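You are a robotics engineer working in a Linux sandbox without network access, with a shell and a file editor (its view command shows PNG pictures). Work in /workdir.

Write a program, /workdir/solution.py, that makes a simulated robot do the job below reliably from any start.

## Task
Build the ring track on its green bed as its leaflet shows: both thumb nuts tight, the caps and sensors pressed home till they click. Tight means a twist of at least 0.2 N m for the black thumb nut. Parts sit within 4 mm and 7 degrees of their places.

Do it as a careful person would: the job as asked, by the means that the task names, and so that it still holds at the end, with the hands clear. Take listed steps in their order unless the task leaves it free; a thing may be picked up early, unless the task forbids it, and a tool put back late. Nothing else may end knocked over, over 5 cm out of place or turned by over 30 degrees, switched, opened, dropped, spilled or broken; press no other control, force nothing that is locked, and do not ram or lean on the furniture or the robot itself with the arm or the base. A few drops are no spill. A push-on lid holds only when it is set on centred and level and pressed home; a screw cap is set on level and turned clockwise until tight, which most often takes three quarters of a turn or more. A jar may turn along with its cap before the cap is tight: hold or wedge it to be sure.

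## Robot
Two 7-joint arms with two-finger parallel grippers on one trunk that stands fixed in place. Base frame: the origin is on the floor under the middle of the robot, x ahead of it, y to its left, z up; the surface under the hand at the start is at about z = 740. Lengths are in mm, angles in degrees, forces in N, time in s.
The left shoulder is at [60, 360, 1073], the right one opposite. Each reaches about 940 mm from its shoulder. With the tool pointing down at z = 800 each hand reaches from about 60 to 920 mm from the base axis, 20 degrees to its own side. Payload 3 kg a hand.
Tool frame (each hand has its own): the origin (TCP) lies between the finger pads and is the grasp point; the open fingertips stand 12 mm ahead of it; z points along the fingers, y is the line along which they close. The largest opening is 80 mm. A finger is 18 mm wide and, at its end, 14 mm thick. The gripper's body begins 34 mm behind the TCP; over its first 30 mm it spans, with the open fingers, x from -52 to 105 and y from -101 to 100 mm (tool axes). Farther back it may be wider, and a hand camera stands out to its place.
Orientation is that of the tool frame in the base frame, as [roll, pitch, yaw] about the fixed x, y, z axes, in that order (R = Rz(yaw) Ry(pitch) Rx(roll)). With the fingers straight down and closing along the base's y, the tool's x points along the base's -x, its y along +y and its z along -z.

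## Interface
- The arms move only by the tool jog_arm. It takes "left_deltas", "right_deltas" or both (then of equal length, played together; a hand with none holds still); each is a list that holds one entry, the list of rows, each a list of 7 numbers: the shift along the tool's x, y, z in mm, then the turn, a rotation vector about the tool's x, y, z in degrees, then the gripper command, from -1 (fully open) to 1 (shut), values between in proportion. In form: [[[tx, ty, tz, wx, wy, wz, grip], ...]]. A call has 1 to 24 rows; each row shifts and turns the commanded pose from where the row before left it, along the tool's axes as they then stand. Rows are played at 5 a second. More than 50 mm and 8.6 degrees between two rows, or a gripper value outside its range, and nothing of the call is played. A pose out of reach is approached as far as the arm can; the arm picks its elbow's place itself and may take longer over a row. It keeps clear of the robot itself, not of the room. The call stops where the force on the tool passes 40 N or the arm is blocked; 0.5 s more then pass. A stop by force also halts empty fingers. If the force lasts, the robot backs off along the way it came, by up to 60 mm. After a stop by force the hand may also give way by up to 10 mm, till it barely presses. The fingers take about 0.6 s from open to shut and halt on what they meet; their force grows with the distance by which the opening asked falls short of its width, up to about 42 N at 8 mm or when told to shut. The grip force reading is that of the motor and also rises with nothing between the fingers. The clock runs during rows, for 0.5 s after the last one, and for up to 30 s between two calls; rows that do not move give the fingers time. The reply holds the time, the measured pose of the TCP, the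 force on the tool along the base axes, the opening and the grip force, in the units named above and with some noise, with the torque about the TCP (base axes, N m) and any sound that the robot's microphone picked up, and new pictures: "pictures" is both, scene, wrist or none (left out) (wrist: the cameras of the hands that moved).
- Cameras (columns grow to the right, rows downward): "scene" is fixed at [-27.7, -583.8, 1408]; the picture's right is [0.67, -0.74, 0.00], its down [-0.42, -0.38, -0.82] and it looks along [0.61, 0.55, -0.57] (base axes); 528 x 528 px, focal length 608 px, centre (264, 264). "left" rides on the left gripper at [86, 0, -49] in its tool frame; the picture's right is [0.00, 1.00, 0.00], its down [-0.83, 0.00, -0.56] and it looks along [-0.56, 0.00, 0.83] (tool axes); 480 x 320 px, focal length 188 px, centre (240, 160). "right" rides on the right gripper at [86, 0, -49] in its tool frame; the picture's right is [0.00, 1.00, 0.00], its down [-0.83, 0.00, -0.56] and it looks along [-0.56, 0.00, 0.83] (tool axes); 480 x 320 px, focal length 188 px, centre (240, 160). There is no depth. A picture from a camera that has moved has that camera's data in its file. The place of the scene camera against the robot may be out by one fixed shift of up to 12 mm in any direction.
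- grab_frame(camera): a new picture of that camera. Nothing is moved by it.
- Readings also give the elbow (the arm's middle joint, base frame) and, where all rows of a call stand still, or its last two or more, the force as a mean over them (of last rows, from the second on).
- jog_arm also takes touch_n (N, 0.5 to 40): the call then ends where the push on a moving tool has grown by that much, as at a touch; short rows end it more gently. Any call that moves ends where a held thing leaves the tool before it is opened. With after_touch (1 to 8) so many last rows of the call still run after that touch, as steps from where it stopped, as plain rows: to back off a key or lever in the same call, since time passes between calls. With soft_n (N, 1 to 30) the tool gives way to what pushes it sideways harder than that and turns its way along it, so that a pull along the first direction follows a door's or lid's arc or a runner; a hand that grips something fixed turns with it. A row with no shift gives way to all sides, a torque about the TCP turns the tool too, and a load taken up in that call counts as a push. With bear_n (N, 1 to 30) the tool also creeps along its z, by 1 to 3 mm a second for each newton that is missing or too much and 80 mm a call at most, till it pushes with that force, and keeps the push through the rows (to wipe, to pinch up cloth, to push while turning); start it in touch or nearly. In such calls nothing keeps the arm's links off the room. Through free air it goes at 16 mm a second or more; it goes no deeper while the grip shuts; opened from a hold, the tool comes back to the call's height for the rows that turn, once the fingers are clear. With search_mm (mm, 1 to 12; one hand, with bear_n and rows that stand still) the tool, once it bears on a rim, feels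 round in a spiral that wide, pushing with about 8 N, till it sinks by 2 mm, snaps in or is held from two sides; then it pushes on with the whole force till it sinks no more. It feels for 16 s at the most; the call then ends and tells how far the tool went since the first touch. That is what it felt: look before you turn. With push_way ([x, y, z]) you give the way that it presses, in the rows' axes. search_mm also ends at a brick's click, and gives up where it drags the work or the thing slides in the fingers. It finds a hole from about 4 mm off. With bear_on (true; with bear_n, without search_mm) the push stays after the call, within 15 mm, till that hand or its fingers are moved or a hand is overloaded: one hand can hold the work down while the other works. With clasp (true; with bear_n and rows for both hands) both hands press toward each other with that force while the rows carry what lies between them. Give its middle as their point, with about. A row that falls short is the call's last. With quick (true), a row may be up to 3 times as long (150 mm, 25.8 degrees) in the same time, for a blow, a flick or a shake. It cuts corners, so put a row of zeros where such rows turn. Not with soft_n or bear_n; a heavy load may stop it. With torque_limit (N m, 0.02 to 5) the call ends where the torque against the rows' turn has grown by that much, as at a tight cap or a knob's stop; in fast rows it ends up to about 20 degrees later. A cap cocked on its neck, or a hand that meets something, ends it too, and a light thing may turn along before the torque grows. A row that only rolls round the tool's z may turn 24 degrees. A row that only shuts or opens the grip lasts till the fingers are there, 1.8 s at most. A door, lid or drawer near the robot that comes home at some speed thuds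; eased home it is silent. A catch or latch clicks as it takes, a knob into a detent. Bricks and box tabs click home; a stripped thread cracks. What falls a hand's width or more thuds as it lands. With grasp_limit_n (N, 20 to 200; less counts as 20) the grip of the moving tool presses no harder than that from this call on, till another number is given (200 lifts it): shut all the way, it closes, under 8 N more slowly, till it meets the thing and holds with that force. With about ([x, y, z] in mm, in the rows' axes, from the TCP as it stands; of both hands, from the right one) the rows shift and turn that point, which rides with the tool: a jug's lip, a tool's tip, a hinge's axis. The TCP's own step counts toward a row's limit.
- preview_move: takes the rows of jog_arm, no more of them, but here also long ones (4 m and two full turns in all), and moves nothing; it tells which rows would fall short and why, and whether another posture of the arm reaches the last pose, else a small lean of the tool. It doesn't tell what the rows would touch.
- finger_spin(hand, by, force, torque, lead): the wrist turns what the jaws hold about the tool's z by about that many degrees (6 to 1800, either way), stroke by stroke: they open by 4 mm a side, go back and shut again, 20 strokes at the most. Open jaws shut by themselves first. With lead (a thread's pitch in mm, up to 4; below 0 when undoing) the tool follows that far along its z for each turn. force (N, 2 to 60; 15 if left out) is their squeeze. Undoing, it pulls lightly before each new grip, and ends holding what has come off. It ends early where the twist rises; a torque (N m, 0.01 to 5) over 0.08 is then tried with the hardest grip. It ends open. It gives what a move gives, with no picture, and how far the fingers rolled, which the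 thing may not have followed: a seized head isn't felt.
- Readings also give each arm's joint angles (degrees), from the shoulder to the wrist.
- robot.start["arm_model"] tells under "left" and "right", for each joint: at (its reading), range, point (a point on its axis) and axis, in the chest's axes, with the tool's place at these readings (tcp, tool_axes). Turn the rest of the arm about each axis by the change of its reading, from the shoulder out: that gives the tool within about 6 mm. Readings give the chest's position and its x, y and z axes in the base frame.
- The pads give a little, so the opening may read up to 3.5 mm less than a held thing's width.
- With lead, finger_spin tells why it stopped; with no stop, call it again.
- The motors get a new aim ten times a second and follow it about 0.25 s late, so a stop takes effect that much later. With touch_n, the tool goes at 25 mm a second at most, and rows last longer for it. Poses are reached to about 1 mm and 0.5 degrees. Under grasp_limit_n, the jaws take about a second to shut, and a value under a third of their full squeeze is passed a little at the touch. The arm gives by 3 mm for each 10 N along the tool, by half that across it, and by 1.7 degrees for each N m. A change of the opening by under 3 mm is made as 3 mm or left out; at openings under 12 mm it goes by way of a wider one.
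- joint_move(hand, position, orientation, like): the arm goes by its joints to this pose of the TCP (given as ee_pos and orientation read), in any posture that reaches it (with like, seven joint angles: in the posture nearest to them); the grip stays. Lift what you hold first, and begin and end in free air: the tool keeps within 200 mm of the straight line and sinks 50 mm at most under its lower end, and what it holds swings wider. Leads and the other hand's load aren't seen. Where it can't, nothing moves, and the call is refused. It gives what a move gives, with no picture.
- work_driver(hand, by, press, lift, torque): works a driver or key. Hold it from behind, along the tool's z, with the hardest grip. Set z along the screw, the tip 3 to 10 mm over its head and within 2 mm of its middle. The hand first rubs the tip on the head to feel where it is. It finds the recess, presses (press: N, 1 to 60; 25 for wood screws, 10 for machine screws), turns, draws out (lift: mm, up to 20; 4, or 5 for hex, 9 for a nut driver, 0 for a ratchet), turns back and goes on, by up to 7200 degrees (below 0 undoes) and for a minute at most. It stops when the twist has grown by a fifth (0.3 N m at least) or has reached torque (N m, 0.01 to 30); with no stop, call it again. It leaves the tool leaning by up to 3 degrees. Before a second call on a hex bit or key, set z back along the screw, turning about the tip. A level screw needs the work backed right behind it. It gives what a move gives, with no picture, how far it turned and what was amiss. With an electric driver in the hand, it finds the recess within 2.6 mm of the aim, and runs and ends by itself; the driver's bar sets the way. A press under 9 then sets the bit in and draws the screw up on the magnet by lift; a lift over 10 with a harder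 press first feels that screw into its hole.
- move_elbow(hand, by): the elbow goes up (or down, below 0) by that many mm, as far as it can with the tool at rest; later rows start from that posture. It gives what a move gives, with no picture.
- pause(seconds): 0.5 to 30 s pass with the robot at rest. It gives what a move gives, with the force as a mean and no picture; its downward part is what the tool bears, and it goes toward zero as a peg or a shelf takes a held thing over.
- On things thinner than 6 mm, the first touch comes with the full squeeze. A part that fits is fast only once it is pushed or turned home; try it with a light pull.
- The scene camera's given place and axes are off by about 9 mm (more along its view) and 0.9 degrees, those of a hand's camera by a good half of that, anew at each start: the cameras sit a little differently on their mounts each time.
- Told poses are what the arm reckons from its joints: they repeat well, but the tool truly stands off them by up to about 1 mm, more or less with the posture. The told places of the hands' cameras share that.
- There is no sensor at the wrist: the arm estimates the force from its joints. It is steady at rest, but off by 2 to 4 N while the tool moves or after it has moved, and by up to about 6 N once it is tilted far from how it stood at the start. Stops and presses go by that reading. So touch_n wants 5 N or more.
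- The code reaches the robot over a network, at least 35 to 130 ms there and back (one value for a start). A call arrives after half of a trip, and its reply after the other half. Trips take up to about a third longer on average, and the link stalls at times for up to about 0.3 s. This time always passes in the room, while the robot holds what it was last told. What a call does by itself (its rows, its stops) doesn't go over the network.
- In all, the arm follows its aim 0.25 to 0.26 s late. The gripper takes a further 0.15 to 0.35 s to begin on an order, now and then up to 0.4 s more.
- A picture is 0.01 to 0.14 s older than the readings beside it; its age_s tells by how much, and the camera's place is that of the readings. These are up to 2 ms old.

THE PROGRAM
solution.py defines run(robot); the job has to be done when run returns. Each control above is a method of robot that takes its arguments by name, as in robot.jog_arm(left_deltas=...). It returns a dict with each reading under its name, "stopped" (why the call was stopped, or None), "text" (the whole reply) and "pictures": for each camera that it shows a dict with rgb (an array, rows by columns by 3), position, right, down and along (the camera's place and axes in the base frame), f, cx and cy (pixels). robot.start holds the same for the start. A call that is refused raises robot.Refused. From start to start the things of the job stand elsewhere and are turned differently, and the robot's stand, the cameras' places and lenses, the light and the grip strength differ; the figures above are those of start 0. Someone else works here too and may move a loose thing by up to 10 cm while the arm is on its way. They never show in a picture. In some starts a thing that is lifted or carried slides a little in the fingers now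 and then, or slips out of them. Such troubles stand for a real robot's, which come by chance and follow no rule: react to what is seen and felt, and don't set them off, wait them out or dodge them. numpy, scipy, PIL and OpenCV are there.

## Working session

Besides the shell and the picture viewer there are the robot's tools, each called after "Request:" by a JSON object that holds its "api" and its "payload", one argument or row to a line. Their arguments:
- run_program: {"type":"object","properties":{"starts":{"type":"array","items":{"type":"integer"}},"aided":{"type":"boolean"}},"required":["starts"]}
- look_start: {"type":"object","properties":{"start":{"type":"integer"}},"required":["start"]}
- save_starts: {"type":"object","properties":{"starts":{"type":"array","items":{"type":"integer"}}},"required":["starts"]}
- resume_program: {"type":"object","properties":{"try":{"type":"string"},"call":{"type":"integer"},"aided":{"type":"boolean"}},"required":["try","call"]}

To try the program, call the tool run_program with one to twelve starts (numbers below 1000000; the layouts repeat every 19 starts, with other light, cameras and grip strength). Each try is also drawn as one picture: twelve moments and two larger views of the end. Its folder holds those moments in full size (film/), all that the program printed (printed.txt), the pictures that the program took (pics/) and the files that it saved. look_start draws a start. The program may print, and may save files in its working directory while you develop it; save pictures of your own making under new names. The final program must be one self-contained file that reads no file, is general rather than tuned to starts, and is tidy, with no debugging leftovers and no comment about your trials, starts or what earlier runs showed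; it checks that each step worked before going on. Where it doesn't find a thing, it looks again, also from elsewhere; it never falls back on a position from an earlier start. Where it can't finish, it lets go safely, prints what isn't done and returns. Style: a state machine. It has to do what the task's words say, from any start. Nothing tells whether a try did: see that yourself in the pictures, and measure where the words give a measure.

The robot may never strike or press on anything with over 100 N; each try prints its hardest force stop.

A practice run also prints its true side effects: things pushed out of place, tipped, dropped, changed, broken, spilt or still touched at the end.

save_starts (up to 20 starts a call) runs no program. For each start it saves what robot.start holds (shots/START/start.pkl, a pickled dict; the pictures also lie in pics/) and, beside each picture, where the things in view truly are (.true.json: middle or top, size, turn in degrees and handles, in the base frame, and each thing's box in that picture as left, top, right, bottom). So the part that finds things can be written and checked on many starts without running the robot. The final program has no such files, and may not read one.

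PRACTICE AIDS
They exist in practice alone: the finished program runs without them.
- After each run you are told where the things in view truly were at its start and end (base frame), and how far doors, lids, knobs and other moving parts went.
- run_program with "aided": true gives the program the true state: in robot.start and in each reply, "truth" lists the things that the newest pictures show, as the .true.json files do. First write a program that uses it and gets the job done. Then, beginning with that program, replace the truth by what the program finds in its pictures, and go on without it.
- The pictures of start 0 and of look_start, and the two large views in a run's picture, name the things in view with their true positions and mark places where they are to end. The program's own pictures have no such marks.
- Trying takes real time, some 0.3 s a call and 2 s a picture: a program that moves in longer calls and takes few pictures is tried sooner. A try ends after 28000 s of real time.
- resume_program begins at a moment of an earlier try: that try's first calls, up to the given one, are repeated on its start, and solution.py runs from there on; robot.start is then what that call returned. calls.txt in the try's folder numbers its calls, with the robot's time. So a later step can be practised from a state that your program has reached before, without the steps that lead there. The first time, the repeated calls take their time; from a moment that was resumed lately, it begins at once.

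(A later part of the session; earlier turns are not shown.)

```bash
cd /workdir && cat src/e_arm.py src/f_plan.py
```

```text
# ----------------------------------------------------------------------------------------------
# The arms
# ----------------------------------------------------------------------------------------------

DOWN = turn(y=180)
OPEN = 80.0
SHORT = "a pose is out of reach"
ELBOW_UP = [0, -50, 0, 160, 0, 70, 0]
STEP = 12


class Blocked(Exception):
    """A move through what was thought to be free air was stopped."""


class OutOfReach(Blocked):
    """The arm can't get to a pose."""


def lean_of(pose):
    """The rotation vector by which a tool leans away from pointing straight down."""
    return unit(np.cross(-UP, pose[:3, 2])) * angle_between(-UP, pose[:3, 2])


class Arm:
    """One arm. aim is its commanded pose, and bed the bed's pose as this arm reckons it.

    felt_home tells that its part has clicked in or drawn tight; clicks counts the clicks heard
    while it moved, less the pops."""

    def __init__(self, robot, side):
        self.robot, self.side, self.reply = robot, side, robot.start
        model, picture = robot.start["arm_model"][side], robot.start["pictures"][side]
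        self.shoulder = np.add(robot.start["chest position"], model["point"][0])
        self.outward = np.sign(self.shoulder[1])
        self.upper_arm, self.forearm = norm(np.diff(np.array(model["point"])[[0, 3, 4]], axis=0), axis=1)
        self.mid_roll = self.outward * np.mean(model["range"][6])
        self.free_roll = np.ptp(model["range"][6]) / 2
        camera = shift(*picture["position"])
        camera[:3, :3] = Rotation.from_matrix(
            np.transpose([picture["right"], picture["down"], picture["along"]])).as_matrix()
        self.camera = Camera(inv(self.pose) @ camera)
        self.aim, self.opening = self.pose, OPEN
        self.bed = None
        self.parked = self.felt_home = False
        self.clicks = 0
        self.out_of_reach = []

    def note(self, reply):
        self.reply = reply
        for sound in re.findall("snap|click|pop", " ".join(re.findall("heard:.*", reply["text"]))):
            self.felt_home = sound != "pop"
            self.clicks += 1 if self.felt_home else -1

    def reading(self, name):
        return self.reply[f"{self.side}_{name}"]

    @property
    def pose(self):
        pose = shift(*self.reading("ee_pos"))
        pose[:3, :3] = Rotation.from_euler("xyz", self.reading("orientation"), True).as_matrix()
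        return pose

    @property
    def width(self):
        return self.reading("grip_width")

    @property
    def holding(self):
        return self.opening == 0 and self.width > 1.5

    @property
    def twisted(self):
        return abs(self.reading("joint angles")[2]) > 33

    def wrist(self, pose):
        """Where the wrist is from the shoulder."""
        return carry(pose, (0, 0, -207)) - self.shoulder

    def roll(self, pose):
        """About how far the last joint stands from the middle of its range."""
        yaw = heading(-(turn(*-lean_of(pose)) @ pose)[:3, 0])
        return wrap(yaw - heading(self.wrist(pose)) - self.mid_roll)

    def strain(self, pose):
        """How awkward a pose is for this arm with its elbow up; infinite where it is out of reach."""
        wrist, roll = self.wrist(pose), abs(self.roll(pose))
        outward = unit(wrist * (1, 1, 0))
        joint = wrist - 88 * carry(turn(*lean_of(pose)), outward)
        stretch = norm(joint)
        if (not 225 < stretch < 700 or roll > self.free_roll - 10
                or self.shoulder[2] + joint[2] < TABLE_Z + 115
                or any(np.less(gap(pose, other), (40, 25)).all() for other in self.out_of_reach)):
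            return math.inf
        at_wrist = math.acos((self.forearm ** 2 + stretch ** 2 - self.upper_arm ** 2)
                             / (2 * self.forearm * stretch))
        ahead = math.atan2(pose[:3, 2] @ outward, -pose[2, 2])
        aside = abs(math.degrees(math.asin(pose[1, 2] * outward[0] - pose[0, 2] * outward[1])))
        bend = 78 + math.degrees(math.asin(joint[2] / stretch) - at_wrist - ahead)
        if bend < 0 and math.hypot(bend, aside) > 28:
            return math.inf
        return ((roll / 130) ** 4 + (max(stretch - 620, 280 - stretch, 0) / 40) ** 2
                + max(15 - bend, 0) * (aside + 10) / 300)

    def between(self, a, b, step, step_angle):
        """Poses from a to b that roll the way the last joint allows; level steps are thrice as long."""
        start, end = ([*pose[:3, 3], *lean_of(pose),
                       self.roll(pose) + self.mid_roll + heading(self.wrist(pose))]
                      for pose in (a, b))
        change = np.subtract(end, start)
        length, angle = norm(change[:3] / (3, 3, 1)), norm(change[3:6]) + abs(change[6])
        count = max(length / step, angle / step_angle, 1)
        return [nudge(values[:6]) @ turn(z=values[6]) @ DOWN
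                for values in np.linspace(start, end, math.ceil(count) + 1)[1:]]

    def path(self, corners, step=STEP, step_angle=8.4):
        """Poses through the corners, with a halt at each for the arm to catch up."""
        return [pose for a, b in zip(corners, corners[1:]) if not np.allclose(a, b, 0, 1e-4)
                for pose in self.between(a, b, step, step_angle) + [b] * 3][:-2]

    def rows(self, poses):
        steps = [inv(a) @ b for a, b in zip([self.aim] + poses, poses)]
        return [np.round([*step[:3, 3], *turn_of(step), 1 - 2 * self.opening / OPEN], 4).tolist()
                for step in steps]

    def jog(self, poses, pictures="none", **options):
        """Play one row for each pose. Returns why that was stopped, or None."""
        options[f"{self.side}_deltas"] = [self.rows(poses)]
        self.note(self.robot.jog_arm(pictures=pictures, **options))
        miss = inv(poses[-1]) @ self.pose
        short = re.search(r"out of reach.*row (\d+)", self.reply["text"])
        if self.reply["stopped"] or "bear_n" in options:
            self.aim = self.pose
        elif np.less(gap(poses[-1], self.pose), (6, 3)).all():
            self.aim = poses[-1] @ nudge(0.2 * np.r_[miss[:3, 3], turn_of(miss)])
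        elif short:
            self.aim = poses[int(short[1]) - 1]
            return SHORT
        else:
            self.aim = self.pose
        return self.reply["stopped"]

    def feel(self, corners, step=STEP, **options):
        """Go through the corners till something stops the hand, and tell what."""
        poses, self.parked = self.path([self.aim] + corners, step), False
        for first in range(0, len(poses), 24):
            stop = self.jog(poses[first:first + 24], **options)
            if stop == SHORT:
                self.out_of_reach.append(corners[-1])
                self.jog(self.path([self.aim, self.pose])[:24])
                raise OutOfReach(f"the {self.side} arm fell short")
            if stop:
                return stop
        return None

    def move(self, *corners):
        stop = self.feel(list(corners))
        if stop:
            raise Blocked(f"the {self.side} arm was stopped: {stop}")
        if gap(self.pose, corners[-1])[0] > 2.5 and norm(self.reading("ft_force")) > 10:
            raise Blocked(f"the {self.side} arm bears on something")

    def reaches(self, corners):
        poses = self.path([self.aim] + corners, 2000, 90)
        rows = [row for row in self.rows(poses) if any(row[:6])]
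        text = self.robot.preview_move(**{f"{self.side}_deltas": [rows[:24]]})["text"]
        return "fall short" not in text

    def unwind(self):
        """Go back to the posture with the elbow up, from which the arm drifts as it works."""
        with contextlib.suppress(self.robot.Refused):
            self.note(self.robot.joint_move(hand=self.side, position=self.reading("ee_pos"),
                                            orientation=self.reading("orientation"), like=ELBOW_UP))
            self.aim = self.pose

    def open(self, width):
        self.opening = min(width, OPEN)
        self.jog([self.aim] * 2)

    def look(self):
        self.jog([self.aim], pictures="wrist")
        return View(self.reply["pictures"][self.side], self.camera, self.pose, self.width)

    def bear(self, force, way, rows=6, along=(0, 0, 0), **options):
        """Creep that way (base axes) till the hand pushes with the force, and go along so far."""
        poses = [shift(*by) @ self.aim for by in np.linspace((0, 0, 0), along, rows)]
        return self.jog(poses, bear_n=force, **options, push_way=(self.aim[:3, :3].T @ way).tolist())

    def spin(self, **options):
        """Spin what is between the fingers, and tell why that ended early, if it did."""
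        self.note(self.robot.finger_spin(hand=self.side, **options))
        stop = self.reply["stopped"] or ""
        self.aim, self.opening = self.pose, 0 if "still held" in stop else self.width
        return stop


# ----------------------------------------------------------------------------------------------
# Grips and ways that keep clear of everything
# ----------------------------------------------------------------------------------------------

HAND_BODY = [Solid(block(66, 210, -105, 0).low, block(42, 204, -36, -35).high, None),
             block(66, 200, -152, -105), rod(94, -300, -110), box(-53, 0, -16, 16, -78, -43),
             block(28, 32, -13, 13).moved(shift(88, 0, -62) @ turn(y=-34)),
             block(60, 32, -6, 6).moved(shift(55, 0, -80) @ turn(y=-25))]
TIP_GAP = 1.5
MOST_COST = 45.0


@functools.lru_cache
def hand_solids(opening):
    return finger_solids(opening) + HAND_BODY


class Obstacles:
    def __init__(self, things, table):
        self.bodies, self.table = bodies_of(things), table
        corners = [carry(pose, solid.corners) for solid, pose in self.bodies]
        self.low = np.array([points.min(0) for points in corners])
        self.high = np.array([points.max(0) for points in corners])

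    def near(self, points, distance):
        near = (self.low < points.max(0) + distance) & (self.high > points.min(0) - distance)
        return itertools.compress(self.bodies, near.all(1))

    def clearance(self, solids, pose, enough=10.0):
        """How far the solids with that pose are from the nearest thing, up to enough."""
        least, back = enough, inv(pose)
        for solid in solids:
            corners = carry(pose, solid.corners)
            if solid in HAND_BODY:
                least = min(least, corners[:, 2].min() - self.table)
            for other, place in self.near(corners, least):
                between = back @ place
                least = min(least, solid.distance(carry(between, other.points)).min(),
                            other.distance(carry(inv(between), solid.points)).min())
                if least < 0:
                    return least
        return least

    def crowding(self, tool, opening, way=UP):
        """The cost of the hand's nearness to things as it comes down that way to the pose."""
        least = 10.0
        for height in (0, 12, 30, 55, 85):
            least = self.clearance(hand_solids(opening), shift(*height * way) @ tool, least)
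            if least < 1:
                return math.inf
        return 12 / least - 1.2

    def blindness(self, tool, mount):
        """The cost of what stands between the hand's camera and the space before its fingers."""
        eye = carry(tool, mount[:3, 3])
        points = 0.35 * eye + 0.65 * carry(tool, [(0, -8, 8), (0, 8, 8), (0, 0, 22)])
        hidden = [solid.hides(carry(inv(pose), eye), carry(inv(pose), points), 0)
                  for solid, pose in self.near(np.vstack([eye, points]), 0)]
        return 1.5 * np.any(hidden, 0).sum()

    def route(self, arm, start, goal, solids):
        """Corners of a low, clear way for a hand made of these solids, or None."""
        middle = (start[:3, 3] + goal[:3, 3]) / 2
        front = carry(arm.bed, (np.clip(carry(inv(arm.bed), middle)[0], -170, 400), -130, 0))
        best = (0.0, None)
        for height in self.table + np.array([40, 55, 70, 90, 110, 130, 150, 170, 190, 215, 240]):
            first, last = (shift(z=max(height - pose[2, 3], 0)) @ pose for pose in (start, goal))
            wanted = max(min(self.clearance(solids, pose, 13) for pose in (first, last)) - 1, 4)
            ways = [[shift(*(point - pose[:3, 3])[:2], max(first[2, 3], last[2, 3]) - pose[2, 3]) @ pose]
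                    for point in (middle, front) for pose in (first, last)]
            for via in [[]] + ways:
                least = wanted
                for pose in arm.path([first, *via, last], 7, 10):
                    least = self.clearance(solids, pose, least)
                    if least <= best[0]:
                        break
                if least > best[0]:
                    best = (least, [first, *via, last, goal])
                if best[0] >= wanted:
                    return best[1]
        return best[1]


@dataclass
class Plan:
    """A way to take a thing and put it somewhere.

    twin says how the thing's frame is taken, and grip is the tool's pose in that frame; the open
    fingers come down turned from it by skew. goal is where that frame goes in the bed's, from the
    side that way points to. A plan that drags only rests the fingertips on the thing."""
    cost: float
    thing: Thing
    grip: np.ndarray
    width: float
    skew: float
    arm: Arm = None
    twin: np.ndarray = None
    opening: float = None
    goal: np.ndarray = None
    way: np.ndarray = None
    drags: bool = False

    def __post_init__(self):
        self.first_grip = self.grip

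    @property
    def edge_on(self):
        """Whether the thing is a plate held by its faces, of which the camera sees only the edge."""
        return self.width < 6

    @property
    def pick(self):
        tool = self.thing.pose @ self.twin @ self.grip
        return shift(*tool[:3, 3]) @ turn(z=self.skew) @ shift(*-tool[:3, 3]) @ tool

    def place(self, height=0.0):
        return self.arm.bed @ shift(*height * self.way) @ self.goal @ self.grip

    @property
    def loaded_hand(self):
        load = [solid.moved(inv(self.grip)) for solid in self.thing.kind.shape.bodies]
        return hand_solids(round(self.width)) + load

    def aimed(self, goals, obstacles, limit=MOST_COST):
        """This plan with the cheapest of the goals, or None."""
        tools = self.arm.bed @ np.reshape(goals.poses, (-1, 4, 4)) @ self.grip
        leans = np.degrees(np.arccos(np.clip(-tools[:, 2, 2], -1, 1)))
        costs = self.cost + goals.costs + (leans / 28) ** 2
        costs += (tools[:, 0, 0] + 1) / 2 + 5 * np.maximum(-tools[:, 2, 0], 0)
        allowed = (leans < goals.lean) & (np.abs(tools[:, 2, 1]) < 0.35) & (costs < limit)
        way = self.arm.bed[:3, :3] @ goals.way
        best = cheapest([(costs[i] + self.arm.strain(tools[i]), i) for i in np.flatnonzero(allowed)],
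                        lambda i: (obstacles.crowding(tools[i], round(self.width + 8), way)
                                   + obstacles.blindness(tools[i], self.arm.camera.mount)), limit)
        return best and replace(self, cost=best[0], goal=goals.poses[best[1]], way=goals.way)


@dataclass
class Goals:
    """Poses in the bed's frame, the side they are come to from, the hand's most lean, and costs."""
    poses: list
    way: np.ndarray
    lean: float
    costs: np.ndarray = 0.0


def cheapest(options, extra, limit):
    """Of (cost, option) pairs, the cheapest once a slow extra cost is added; None over the limit."""
    best = None
    for cost, option in sorted(options, key=by_first):
        if cost >= limit:
            break
        cost += extra(option)
        if cost < limit:
            best, limit = (cost, option), cost
    return best


def cheapest_plan(plans):
    return min(filter(None, plans), key=lambda plan: plan.cost, default=None)


def grips_of(thing, rough):
    """Plans that hold only a grip on a thing as it lies, each with the twins that it suits.

    Rough grips may also be off the middle, shallow or skew, but for those that a plate would
    slide out of."""
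    kind, groups, floor = thing.kind, {}, thing.corners[:, 2].min()
    own = Obstacles([Thing(kind, UPRIGHT)], -math.inf)
    manners = list(itertools.product((0, 15, -15, 30, -30), (0, 6, -6), (0, 3.5),
                                     (0,) if kind.long else (0, 18, -18, 38, -38)) if rough else
                   itertools.product((0, 10, -10, 20, -20, 30, -30, 38, -38, 45, -45), [0], [0], [0]))
    pinches = [*kind.pinches, *kind.handles]
    for twin, (index, (pinch, width, cost)) in itertools.product(kind.twins, enumerate(pinches)):
        frame = thing.pose @ twin @ pinch
        if abs(frame[2, 1]) > (0.14 if kind.round else 0.5):
            continue
        upward = round(math.degrees(math.atan2(frame[2, 0], frame[2, 2])) / 5) * 5
        for (lean, off, shallow, skew), flip in itertools.product(manners, (0, 180)):
            mid_across = abs(pinch[2, 3] - kind.shape.middle[2]) < 1 and width < kind.shape.radius
            if kind.plate and (shallow or skew and (lean or not mid_across)):
                continue
            key = (index, upward % 360, lean, off, shallow, skew, flip)
            if key not in groups:
                tool = frame @ turn(y=upward) @ shift(x=off) @ turn(y=lean) @ DOWN @ turn(z=flip)
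                tips = min(carry(tool, solid.corners)[:, 2].min() for solid in hand_solids(width)[:4])
                grip = inv(thing.pose @ twin) @ shift(z=max(floor + TIP_GAP - tips, 0) + shallow) @ tool
                total = cost + (abs(lean) + abs(skew)) / 10 + abs(off) / 4 + shallow / 2
                fits = own.clearance(HAND_BODY, grip) > 4.5
                groups[key] = (Plan(total if fits else math.inf, thing, grip, width, skew), [],
                               index < len(kind.pinches) and not rough)
            groups[key][1].append(twin)
    return sorted(groups.values(), key=lambda group: group[0].cost)


def touches_of(thing, ahead):
    """Plans that only rest the fingertips on top of a thing, to drag it that way."""
    kind, width = thing.kind, 6
    top = (carry(thing.pose, kind.shape.solids[0].corners) if kind.long else thing.corners)[:, 2].max()
    x, y, _ = thing.middle + 0.65 * kind.shape.radius * kind.long * ahead
    fingers = np.vstack([solid.corners for solid in finger_solids(width)])
    for yaw, lean in itertools.product(range(0, 360, 30), (0, 15, -15, 30, -30, 42, -42)):
        tool = turn(z=yaw) @ DOWN @ turn(y=lean)
        tips = carry(tool, fingers)
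        tips = tips[tips[:, 2] < tips[:, 2].min() + 0.5].mean(0)
        grip = inv(thing.pose) @ shift(*((x, y, top) - tips)) @ tool
        cost = abs(lean) / 10 + tool[0, 0] + 1
        yield Plan(cost, thing, grip, width, 0, twin=UPRIGHT, opening=width, way=UP, drags=True)


class Picker:
    """The ways to take one thing, each worked out when it is first asked for."""

    def __init__(self, thing, arms, obstacles, rough=False):
        self.obstacles, self.taken = obstacles, {}
        self.options = list(itertools.product(grips_of(thing, rough), arms))

    def crowding(self, plan):
        jams = plan.skew and self.obstacles.clearance(hand_solids(round(plan.width)), plan.pick, 1) < 0
        return math.inf if jams else self.obstacles.crowding(plan.pick, plan.opening)

    def take(self, index):
        if index not in self.taken:
            (grip, twins, _), arm = self.options[index]
            plans, span = [], grip.width + abs(grip.skew) / 3
            for twin in twins:
                plan = replace(grip, arm=arm, twin=twin, opening=min(round(span + 14), OPEN))
                cost = grip.cost + 0.5 * arm.parked + arm.strain(plan.pick) + (plan.pick[0, 0] + 1) / 4
                cost += 15 * (plan.edge_on and plan.thing.strayed)
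                plans += [(cost, plan), (cost + 2, replace(plan, opening=min(round(span + 6.5), OPEN)))]
            best = cheapest(plans, self.crowding, MOST_COST)
            self.taken[index] = best and replace(best[1], cost=best[0])
        return self.taken[index]

    def first(self, limit=MOST_COST):
        """Some way to take the thing for less than the limit, or None."""
        plans = (self.take(i) for i, ((grip, _, _), _) in enumerate(self.options) if grip.cost < limit)
        return next((plan for plan in plans if plan and plan.cost < limit), None)

    def plan(self, goals, exact=False):
        """The cheapest plan to bring the thing to one of the goals, or None."""
        best, limit = None, MOST_COST
        for index, ((grip, _, is_exact), _) in enumerate(self.options):
            if grip.cost >= limit or not goals.poses:
                break
            steepest = -(np.array(goals.poses) @ grip.grip)[:, 2, 2].min()
            if (is_exact or not exact) and steepest > math.cos(math.radians(goals.lean)):
                plan = self.take(index) and self.take(index).aimed(goals, self.obstacles, limit)
                if plan:
                    best, limit = plan, plan.cost
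        return best
```

```bash
cd /workdir && cat src/g_steps.py src/h_world.py src/i_planner.py
```

```text
# ----------------------------------------------------------------------------------------------
# The leaflet's steps
# ----------------------------------------------------------------------------------------------

@dataclass(eq=False)
class Step:
    """A part's place on the bed, what it sits on, how far and from which way it goes on, and how
    far the hand may lean as it does."""
    name: str
    place: np.ndarray
    base: str
    travel: float
    way: np.ndarray
    lean: float
    done: bool = False

    @property
    def kind(self):
        return KINDS[self.name.split()[-1]]

    @property
    def snaps(self):
        return self.kind.name in ("cap", "sensor")

    @property
    def push(self):
        """The way to press it home: on the track's ends, slanted in so that the track doesn't tip."""
        return unit(np.array([(8 - self.place[0, 3]) / 170 * (self.base == "rail"), 0, -1]))

    @property
    def threaded(self):
        return self.kind.name == "nut"

    @property
    def goals(self):
        return Goals([self.place @ twin for twin in self.kind.twins], self.way, self.lean)


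def leaflet_steps():
    return [Step("coil", shift(0, 0, 19.5), "bed", 59, UP, 35),
            Step("left spring", shift(-59.8, 0, 23.4) @ turn(y=SLANT), "bed", 24, SLANT_UP, 70),
            Step("right spring", shift(46.2, 0, 23.4) @ turn(y=SLANT), "bed", 24, SLANT_UP, 70),
            Step("left weight", shift(-94, 0, 19.5), "bed", 27, UP, 35),
            Step("right weight", shift(94, 0, 19.5), "bed", 27, UP, 35),
            Step("left cap", shift(-94, 0, 39), "bed", 8, UP, 15),
            Step("right cap", shift(94, 0, 39), "bed", 8, UP, 15),
            Step("carrier", shift(7.5, 0, 75.4), "bed", 16, SLANT_UP, 35),
            Step("chute", shift(10, 0, 102.8), "carrier", 28, UP, 35),
            Step("rail", shift(0.5, 0, 112.6), "chute", 18, UP, 35),
            Step("left nut", shift(-28, 10, 121.6), "rail", 9, UP, 3),
            Step("right nut", shift(44, 10, 121.6), "rail", 9, UP, 3),
            Step("stop", shift(107.8, 0, 112.8), "chute", 12, UP, 35),
            Step("left sensor", shift(-77.7, -8, 113.8), "rail", 8, UP, 65),
            Step("right sensor", shift(79.3, -8, 113.8), "rail", 8, UP, 65)]


# ----------------------------------------------------------------------------------------------
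# What is known of the bench
# ----------------------------------------------------------------------------------------------

LEVELS = (0, 10, 21, 32, 46, 60, 103, 113, 122)


class World:
    """The things that stand fast, the tape on the bench, the loose parts, the clutter that belongs
    to no step, and the room that is kept for a hand."""

    def __init__(self, bed):
        self.bed, self.table = bed, bed[2, 3]
        self.fast = [Thing(KINDS["bed"], bed), Thing(KINDS["surrounds"], bed)]
        self.tape, self.loose, self.clutter, self.kept = [], [], [], []

    def things(self, *without):
        return [thing for thing in self.fast + self.loose if thing not in without]

    def named(self, name):
        return next((thing for thing in self.fast if thing.kind.name == name), None)

    def fitted(self, step):
        return min(self.fast, key=lambda thing: gap(thing.pose, self.bed @ step.place))

    def stock(self, kind):
        return [thing for thing in self.loose if thing.kind is kind]

    def obstacles(self, *without, more=()):
        return Obstacles(self.things(*without) + self.clutter + list(more), self.table)

    def finder(self, views, *without, more=()):
        return Finder(views, self.things(*without) + self.tape + list(more))

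    def grid(self, height=0.0):
        return Grid(self.bed @ shift(z=height), BENCH_LOW, BENCH_HIGH, 3)

    def on_bench(self, thing):
        return (carry(inv(self.bed), thing.corners)[:, :2] > BENCH_LOW).all()

    def spread_of(self, thing):
        """How far a loose thing's pose may be out."""
        level = min(thing.kind.tilt_between(way_up, thing.pose) for way_up in thing.kind.ways_up) < 2
        return ON_LEVEL if level and thing.corners[:, 2].min() < self.table + 2 else ASKEW

    def find_fixtures(self, views):
        """Find the tape, the leaflet and the rack; tell whether the last two are there."""
        grid = self.grid()
        stripe = np.median(grid.gather(views, [view.paint("yellow") for view in views], 0), 0) > 0.4
        if stripe.any():
            self.tape = [Thing(KINDS["tape"], self.bed @ shift(np.median(grid.x[0, stripe]), grid.y.mean()))]
        finder, rack = self.finder(views), KINDS["rack"]
        racks = [finder.settle(rack, spot, rack.ways_up) for spot in finder.spots(rack, grid)]
        leaflet = find_leaflet(views, self.bed)
        if leaflet is None or not racks or racks[0][0] < 0.3:
            return False
        self.fast += [Thing(KINDS["leaflet"], leaflet), Thing(rack, racks[0][1])]
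        return True

    def moved(self, views, plainly=0.85):
        """The loose things whose places these pictures show without them."""
        return [thing for thing in self.loose if self.finder(views, thing).misses(thing, plainly)]

    def find_at(self, views, kind, places, count, strayed):
        """Look for parts at these poses, or strayed ones askew there, till there are that many."""
        for place in places:
            taken = any(overlap(Thing(kind, place), thing) for thing in self.things() if thing.kind is kind)
            if len(self.stock(kind)) < count and not taken:
                finder = self.finder(views)
                sure, pose = finder.follow(kind, place, NEAR_SEAT)
                if strayed:
                    sure, pose = max((sure, pose), finder.lean(kind, pose), key=by_first)
                if sure > (0.5 if strayed else 0.33) and gap(pose, place)[0] < 10:
                    self.loose.append(Thing(kind, pose, strayed and gap(pose, place)[1] > 10))

    def find_parts(self, views, needed, strayed, enough):
        """Look for parts till there are as many of each kind as needed says."""
        slots = [self.named("rack").pose @ slot for slot in RACK_SLOTS]
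        self.find_at(views, KINDS["spring"], slots, needed["spring"], strayed)
        grids = [self.grid(height) for height in (LEVELS if strayed else LEVELS[:1])]
        for names in (("carrier", "chute", "rail", "coil", "spring"),
                      ("weight", "cap", "nut", "stop", "sensor")):
            kinds = [KINDS[name] for name in names if len(self.stock(KINDS[name])) < needed[name]]
            if any(kind.paint == "dark" for kind in kinds):
                kinds.append(KINDS["roller"])
            for thing in self.finder(views).find(kinds, grids, strayed, enough):
                if len(self.stock(thing.kind)) < needed[thing.kind.name]:
                    self.loose.append(thing)

    def find_clutter(self, views):
        """Take whatever else covers the table in these pictures for something to keep clear of."""
        grid = self.grid()
        points = grid.points(0)
        known = bodies_of(self.things() + self.tape)
        looks = sum(read((view.open & ~view.cover(known, 4)).astype(np.float32), view.project(points))
                    * (norm(points - view.pose[:3, 3], axis=-1) < 340) for view in views)
        covered = ndimage.binary_opening((looks > 1.5) & ~grid.shows(views, "table"), np.ones((3, 3)))
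        seen = points[looks > 1.5]
        self.clutter = [thing for thing in self.clutter
                        if not (norm(seen[:, :2] - thing.middle[:2], axis=1) < 30).any()]
        labels, count = ndimage.label(covered)
        for index in range(1, count + 1):
            (x, y), size, yaw = cv2.minAreaRect(points[labels == index][:, :2].astype(np.float32))
            shape = Shape([block(size[0] + 8, size[1] + 8, 0, 22)])
            self.clutter.append(Thing(fixture("clutter", shape), shift(x, y, self.table) @ turn(z=yaw)))

    def free_spots(self, thing):
        """Places before the bed, in its frame, with room to lay a thing down; the best first."""
        room = 30 if thing.kind.long else thing.kind.shape.radius
        others = [solid.moved(inv(self.bed) @ pose)
                  for solid, pose in bodies_of(self.things(thing) + self.clutter + self.kept)]
        points = Grid(np.eye(4), (-250, -180), (340, 20), 10).points(10).reshape(-1, 3)
        free = np.min([solid.distance(points) for solid in others], 0) - room
        here = carry(inv(self.bed), thing.middle)
        worth = np.minimum(free, 70) - 0.05 * norm(points - here, axis=1) - 0.03 * np.abs(points[:, 0])
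        worth -= 0.5 * np.maximum(400 - carry(self.bed, points)[:, 0], 0)
        spots = []
        for index in np.argsort(-worth):
            if free[index] > 10 and all(norm(points[index] - other) > 70 for other in spots):
                spots.append(points[index])
        return [shift(x, y) for x, y, _ in spots[:8]]

    def rests(self, thing, spot, way_up):
        """The turned spots, in the bed's frame, on which a thing fits when it lies that way up."""
        obstacles, kind = self.obstacles(thing), thing.kind
        level = sum((way_up @ twin @ inv(way_up))[2, 2] > 0.999 for twin in kind.twins)
        for yaw in range(0, 360 // level, 30):
            laid = Thing(kind, self.bed @ kind.lying(spot @ turn(z=yaw), way_up))
            if self.on_bench(laid) and obstacles.clearance(kind.shape.bodies, laid.pose) >= 10:
                yield spot @ turn(z=yaw)


# ----------------------------------------------------------------------------------------------
# Deciding what to move next
# ----------------------------------------------------------------------------------------------

# A part that is let go tipped by this much sinks onto its face; a plate is never left on its edge.
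TIPS = [UPRIGHT, turn(y=15), turn(y=-15), turn(x=15), turn(x=-15)]
EASY = 8


class Planner:
    def __init__(self, world, arms, steps):
        self.world, self.arms, self.steps = world, arms, steps
        self.vetted = set()

    def obstacles_at(self, step, *without):
        """What will be in the way by the time of a step."""
        earlier = [other for other in self.steps[:self.steps.index(step)] if not other.done]
        used = [thing for other in earlier if other.kind is not step.kind
                for thing in self.world.stock(other.kind)]
        built = [Thing(other.kind, self.world.bed @ other.place) for other in earlier]
        return self.world.obstacles(*without, *used, more=built)

    def steps_for(self, thing):
        return [step for step in self.steps if step.kind is thing.kind and not step.done]

    def parts_for(self, step):
        """The parts that may serve for a step: one that has come to lie on the work goes first."""
        stock = self.world.stock(step.kind)
        work = [thing for thing in self.world.fast if thing.kind.pinches or thing.kind.name == "bed"]
        return [thing for thing in stock if propped(thing, work, 2)] or stock

    def place(self, step):
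        """A plan to bring a part straight to the step's place, or None."""
        pickers = (Picker(thing, self.arms, self.world.obstacles(thing)) for thing in self.parts_for(step))
        return cheapest_plan(picker.plan(step.goals, exact=True) for picker in pickers)

    def goals_on(self, thing, spot, way_up, outlook=True):
        """The ways to lay a thing down there. With outlook, each costs what its next move will."""
        kind, poses, costs = thing.kind, [], []
        tips = [tip for tip in TIPS if not kind.plate or abs((tip @ way_up)[2, 0]) > 0.2]
        for rest in self.world.rests(thing, spot, way_up):
            cost = self.cost_from(thing, rest, way_up) if outlook else 0
            for tip, twin in itertools.product(tips, kind.twins):
                poses.append(kind.lying(rest, tip @ way_up) @ twin)
                costs.append(cost + 10 * (tip is not UPRIGHT))
        return Goals(poses, UP, 48, np.array(costs))

    def cost_from(self, thing, rest, way_up):
        kind, step = thing.kind, self.steps_for(thing)[0]
        laid = Thing(kind, self.world.bed @ kind.lying(rest, way_up))
        if laid.face_down:
            return 0 if thing.face_down else math.inf
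        picker = Picker(laid, self.arms, self.obstacles_at(step, thing))
        plan = picker.plan(step.goals, exact=True)
        nearer = list(itertools.takewhile(lambda other: other is not way_up, kind.ways_up))
        if all(kind.tilt_between(other, thing.pose) > 10 for other in nearer):
            for other in nearer:
                plan = plan or picker.plan(self.goals_on(thing, rest, other, outlook=False))
        return plan.cost / 2 if plan else math.inf

    def shift(self, thing):
        """A plan to lay a thing on a free spot, as near to its usual way up as can be, or None."""
        for rough in (False, True):
            picker = Picker(thing, self.arms, self.world.obstacles(thing), rough)
            if not picker.first():
                continue
            for way_up, spot in itertools.product(thing.kind.ways_up, self.world.free_spots(thing)):
                plan = (picker.plan(self.goals_on(thing, spot, way_up, outlook=False))
                        and picker.plan(self.goals_on(thing, spot, way_up)))
                if plan:
                    return plan
        return None

    def lay_down(self, plan):
        """The plan for a part in the hand, changed so that it goes to a free spot; or None."""
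        thing, obstacles = plan.thing, self.world.obstacles(plan.thing)
        plans = (replace(plan, cost=0).aimed(self.goals_on(thing, spot, way_up, outlook=False), obstacles)
                 for way_up, spot in itertools.product(thing.kind.ways_up, self.world.free_spots(thing)))
        return next(filter(None, plans), None)

    def hand_over(self, plan):
        """Where the hands meet to pass a face-down part between them, and the other hand's plan."""
        taker = next(arm for arm in self.arms if arm is not plan.arm)
        x, _, z = carry(self.world.bed, (0, -110, 250))
        meeting = min((shift(x, 0, z) @ turn(x=-90 * taker.outward) @ spin for spin in spins(180)),
                      key=lambda pose: (pose @ plan.grip)[0, 0])
        held_at = plan.grip[0, 3]
        beside = -math.copysign(max(45 - abs(held_at), 0), held_at)
        grip = min((shift(beside, 0, 11) @ DOWN @ spin for spin in spins(180)),
                   key=lambda grip: (meeting @ grip)[0, 0])
        return meeting, replace(plan, arm=taker, grip=grip)

    def free(self, thing, waiting=()):
        """A plan to shift a thing, or a neighbour that keeps the hand from it, or to drag it; or None."""
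        plan = self.shift(thing)
        if plan or len(waiting) > 1:
            return plan
        bare = self.world.obstacles(*(set(self.world.loose) - set(waiting)))
        wish = Picker(thing, self.arms, bare).first() or Picker(thing, self.arms, bare, rough=True).first()
        return (wish and self.clear(wish.pick, wish.opening, (*waiting, thing))
                or self.drag(thing, EASY) or self.drag(thing, MOST_COST))

    def drag(self, thing, ease):
        """A plan to draw a thing along the table till it is that easy to take, or None."""
        kind, bed, obstacles = thing.kind, self.world.bed, self.world.obstacles(thing)
        perched = thing.corners[:, 2].min() > self.world.table + 5
        if perched or Picker(thing, self.arms, obstacles).first(ease):
            return None
        room = min(obstacles.clearance(kind.shape.bodies, thing.pose), 4) - 1
        first = heading((thing.pose if kind.long else bed)[:3, 0])
        for distance, yaw in itertools.product((40, 70, 100, 150), range(0, 360, 180 if kind.long else 45)):
            ahead = turn(z=first + yaw)[:3, 0]
            way = [shift(*by * ahead) for by in range(0, distance + 1, 10)]
            drawn = Thing(kind, way[-1] @ thing.pose)
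            clear = all(obstacles.clearance(kind.shape.bodies, by @ thing.pose) > room for by in way)
            if clear and self.world.on_bench(drawn) and Picker(drawn, self.arms, obstacles).first(ease):
                plan = self.touch(thing, self.arms, way)
                if plan:
                    return plan
        return None

    def touch(self, thing, arms, way):
        """A plan to rest the fingertips on a thing and go through these shifts with it, or None."""
        obstacles, goal = self.world.obstacles(thing), inv(self.world.bed) @ way[-1] @ thing.pose
        plans = (replace(plan, arm=arm, goal=goal)
                 for plan in touches_of(thing, unit(way[-1][:3, 3])) for arm in arms)
        best = cheapest([(plan.cost + plan.arm.strain(plan.pick) + plan.arm.strain(plan.place()), plan)
                         for plan in plans],
                        lambda plan: max(obstacles.crowding(by @ plan.pick, plan.opening)
                                         for by in way[::3] + way[-1:]), MOST_COST)

    def clear(self, tool, opening, waiting):
        """A plan to take a loose thing out of the way of a hand with that pose, or None."""
        near = [(Obstacles([thing], -math.inf).crowding(tool, opening), thing)
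                for thing in self.world.loose if thing not in waiting]
        near.sort(key=by_first, reverse=True)
        self.world.kept = self.world.kept[-3:] + [Thing(fixture("hand", Shape(hand_solids(opening))), tool)]
        return next(filter(None, (self.free(thing, waiting) for cost, thing in near if cost > 1)), None)

    def will_be_walled_in(self, thing):
        if np.greater(np.abs(carry(inv(self.world.bed), thing.middle)[:2]), (230, 180)).any():
            return False
        now = Picker(thing, self.arms, self.world.obstacles(*self.world.loose))
        later = Picker(thing, self.arms, self.obstacles_at(self.steps_for(thing)[-1], *self.world.loose))
        return not later.first(EASY) and (now.first(EASY) or not later.first(EASY + 6))

    def make_room(self, step):
        """A plan to move a part that would be hard to take by the time it is needed, or None."""
        for thing in self.world.loose:
            if thing.kind is not step.kind and thing not in self.vetted:
                plan = self.will_be_walled_in(thing) and self.free(thing)
                if plan:
                    return plan
                self.vetted.add(thing)
        return None

    def prepare(self, step):
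        """A plan that brings the step nearer when its part can't go straight to its place."""
        stock, bare = self.parts_for(step), self.world.obstacles(*self.world.loose)
        for thing in stock:
            wish = Picker(thing, self.arms, bare).plan(step.goals, exact=True)
            plan = wish and (self.clear(wish.place(), wish.opening, [thing])
                             or self.clear(wish.pick, wish.opening, [thing])) or self.free(thing)
            if plan:
                return plan
        handy = Thing(step.kind, self.world.bed @ step.kind.lying(shift(y=-130), step.kind.ways_up[0]))
        wish = Picker(handy, self.arms, bare).plan(step.goals, exact=True)
        return wish and self.clear(wish.place(), wish.opening, stock)
```

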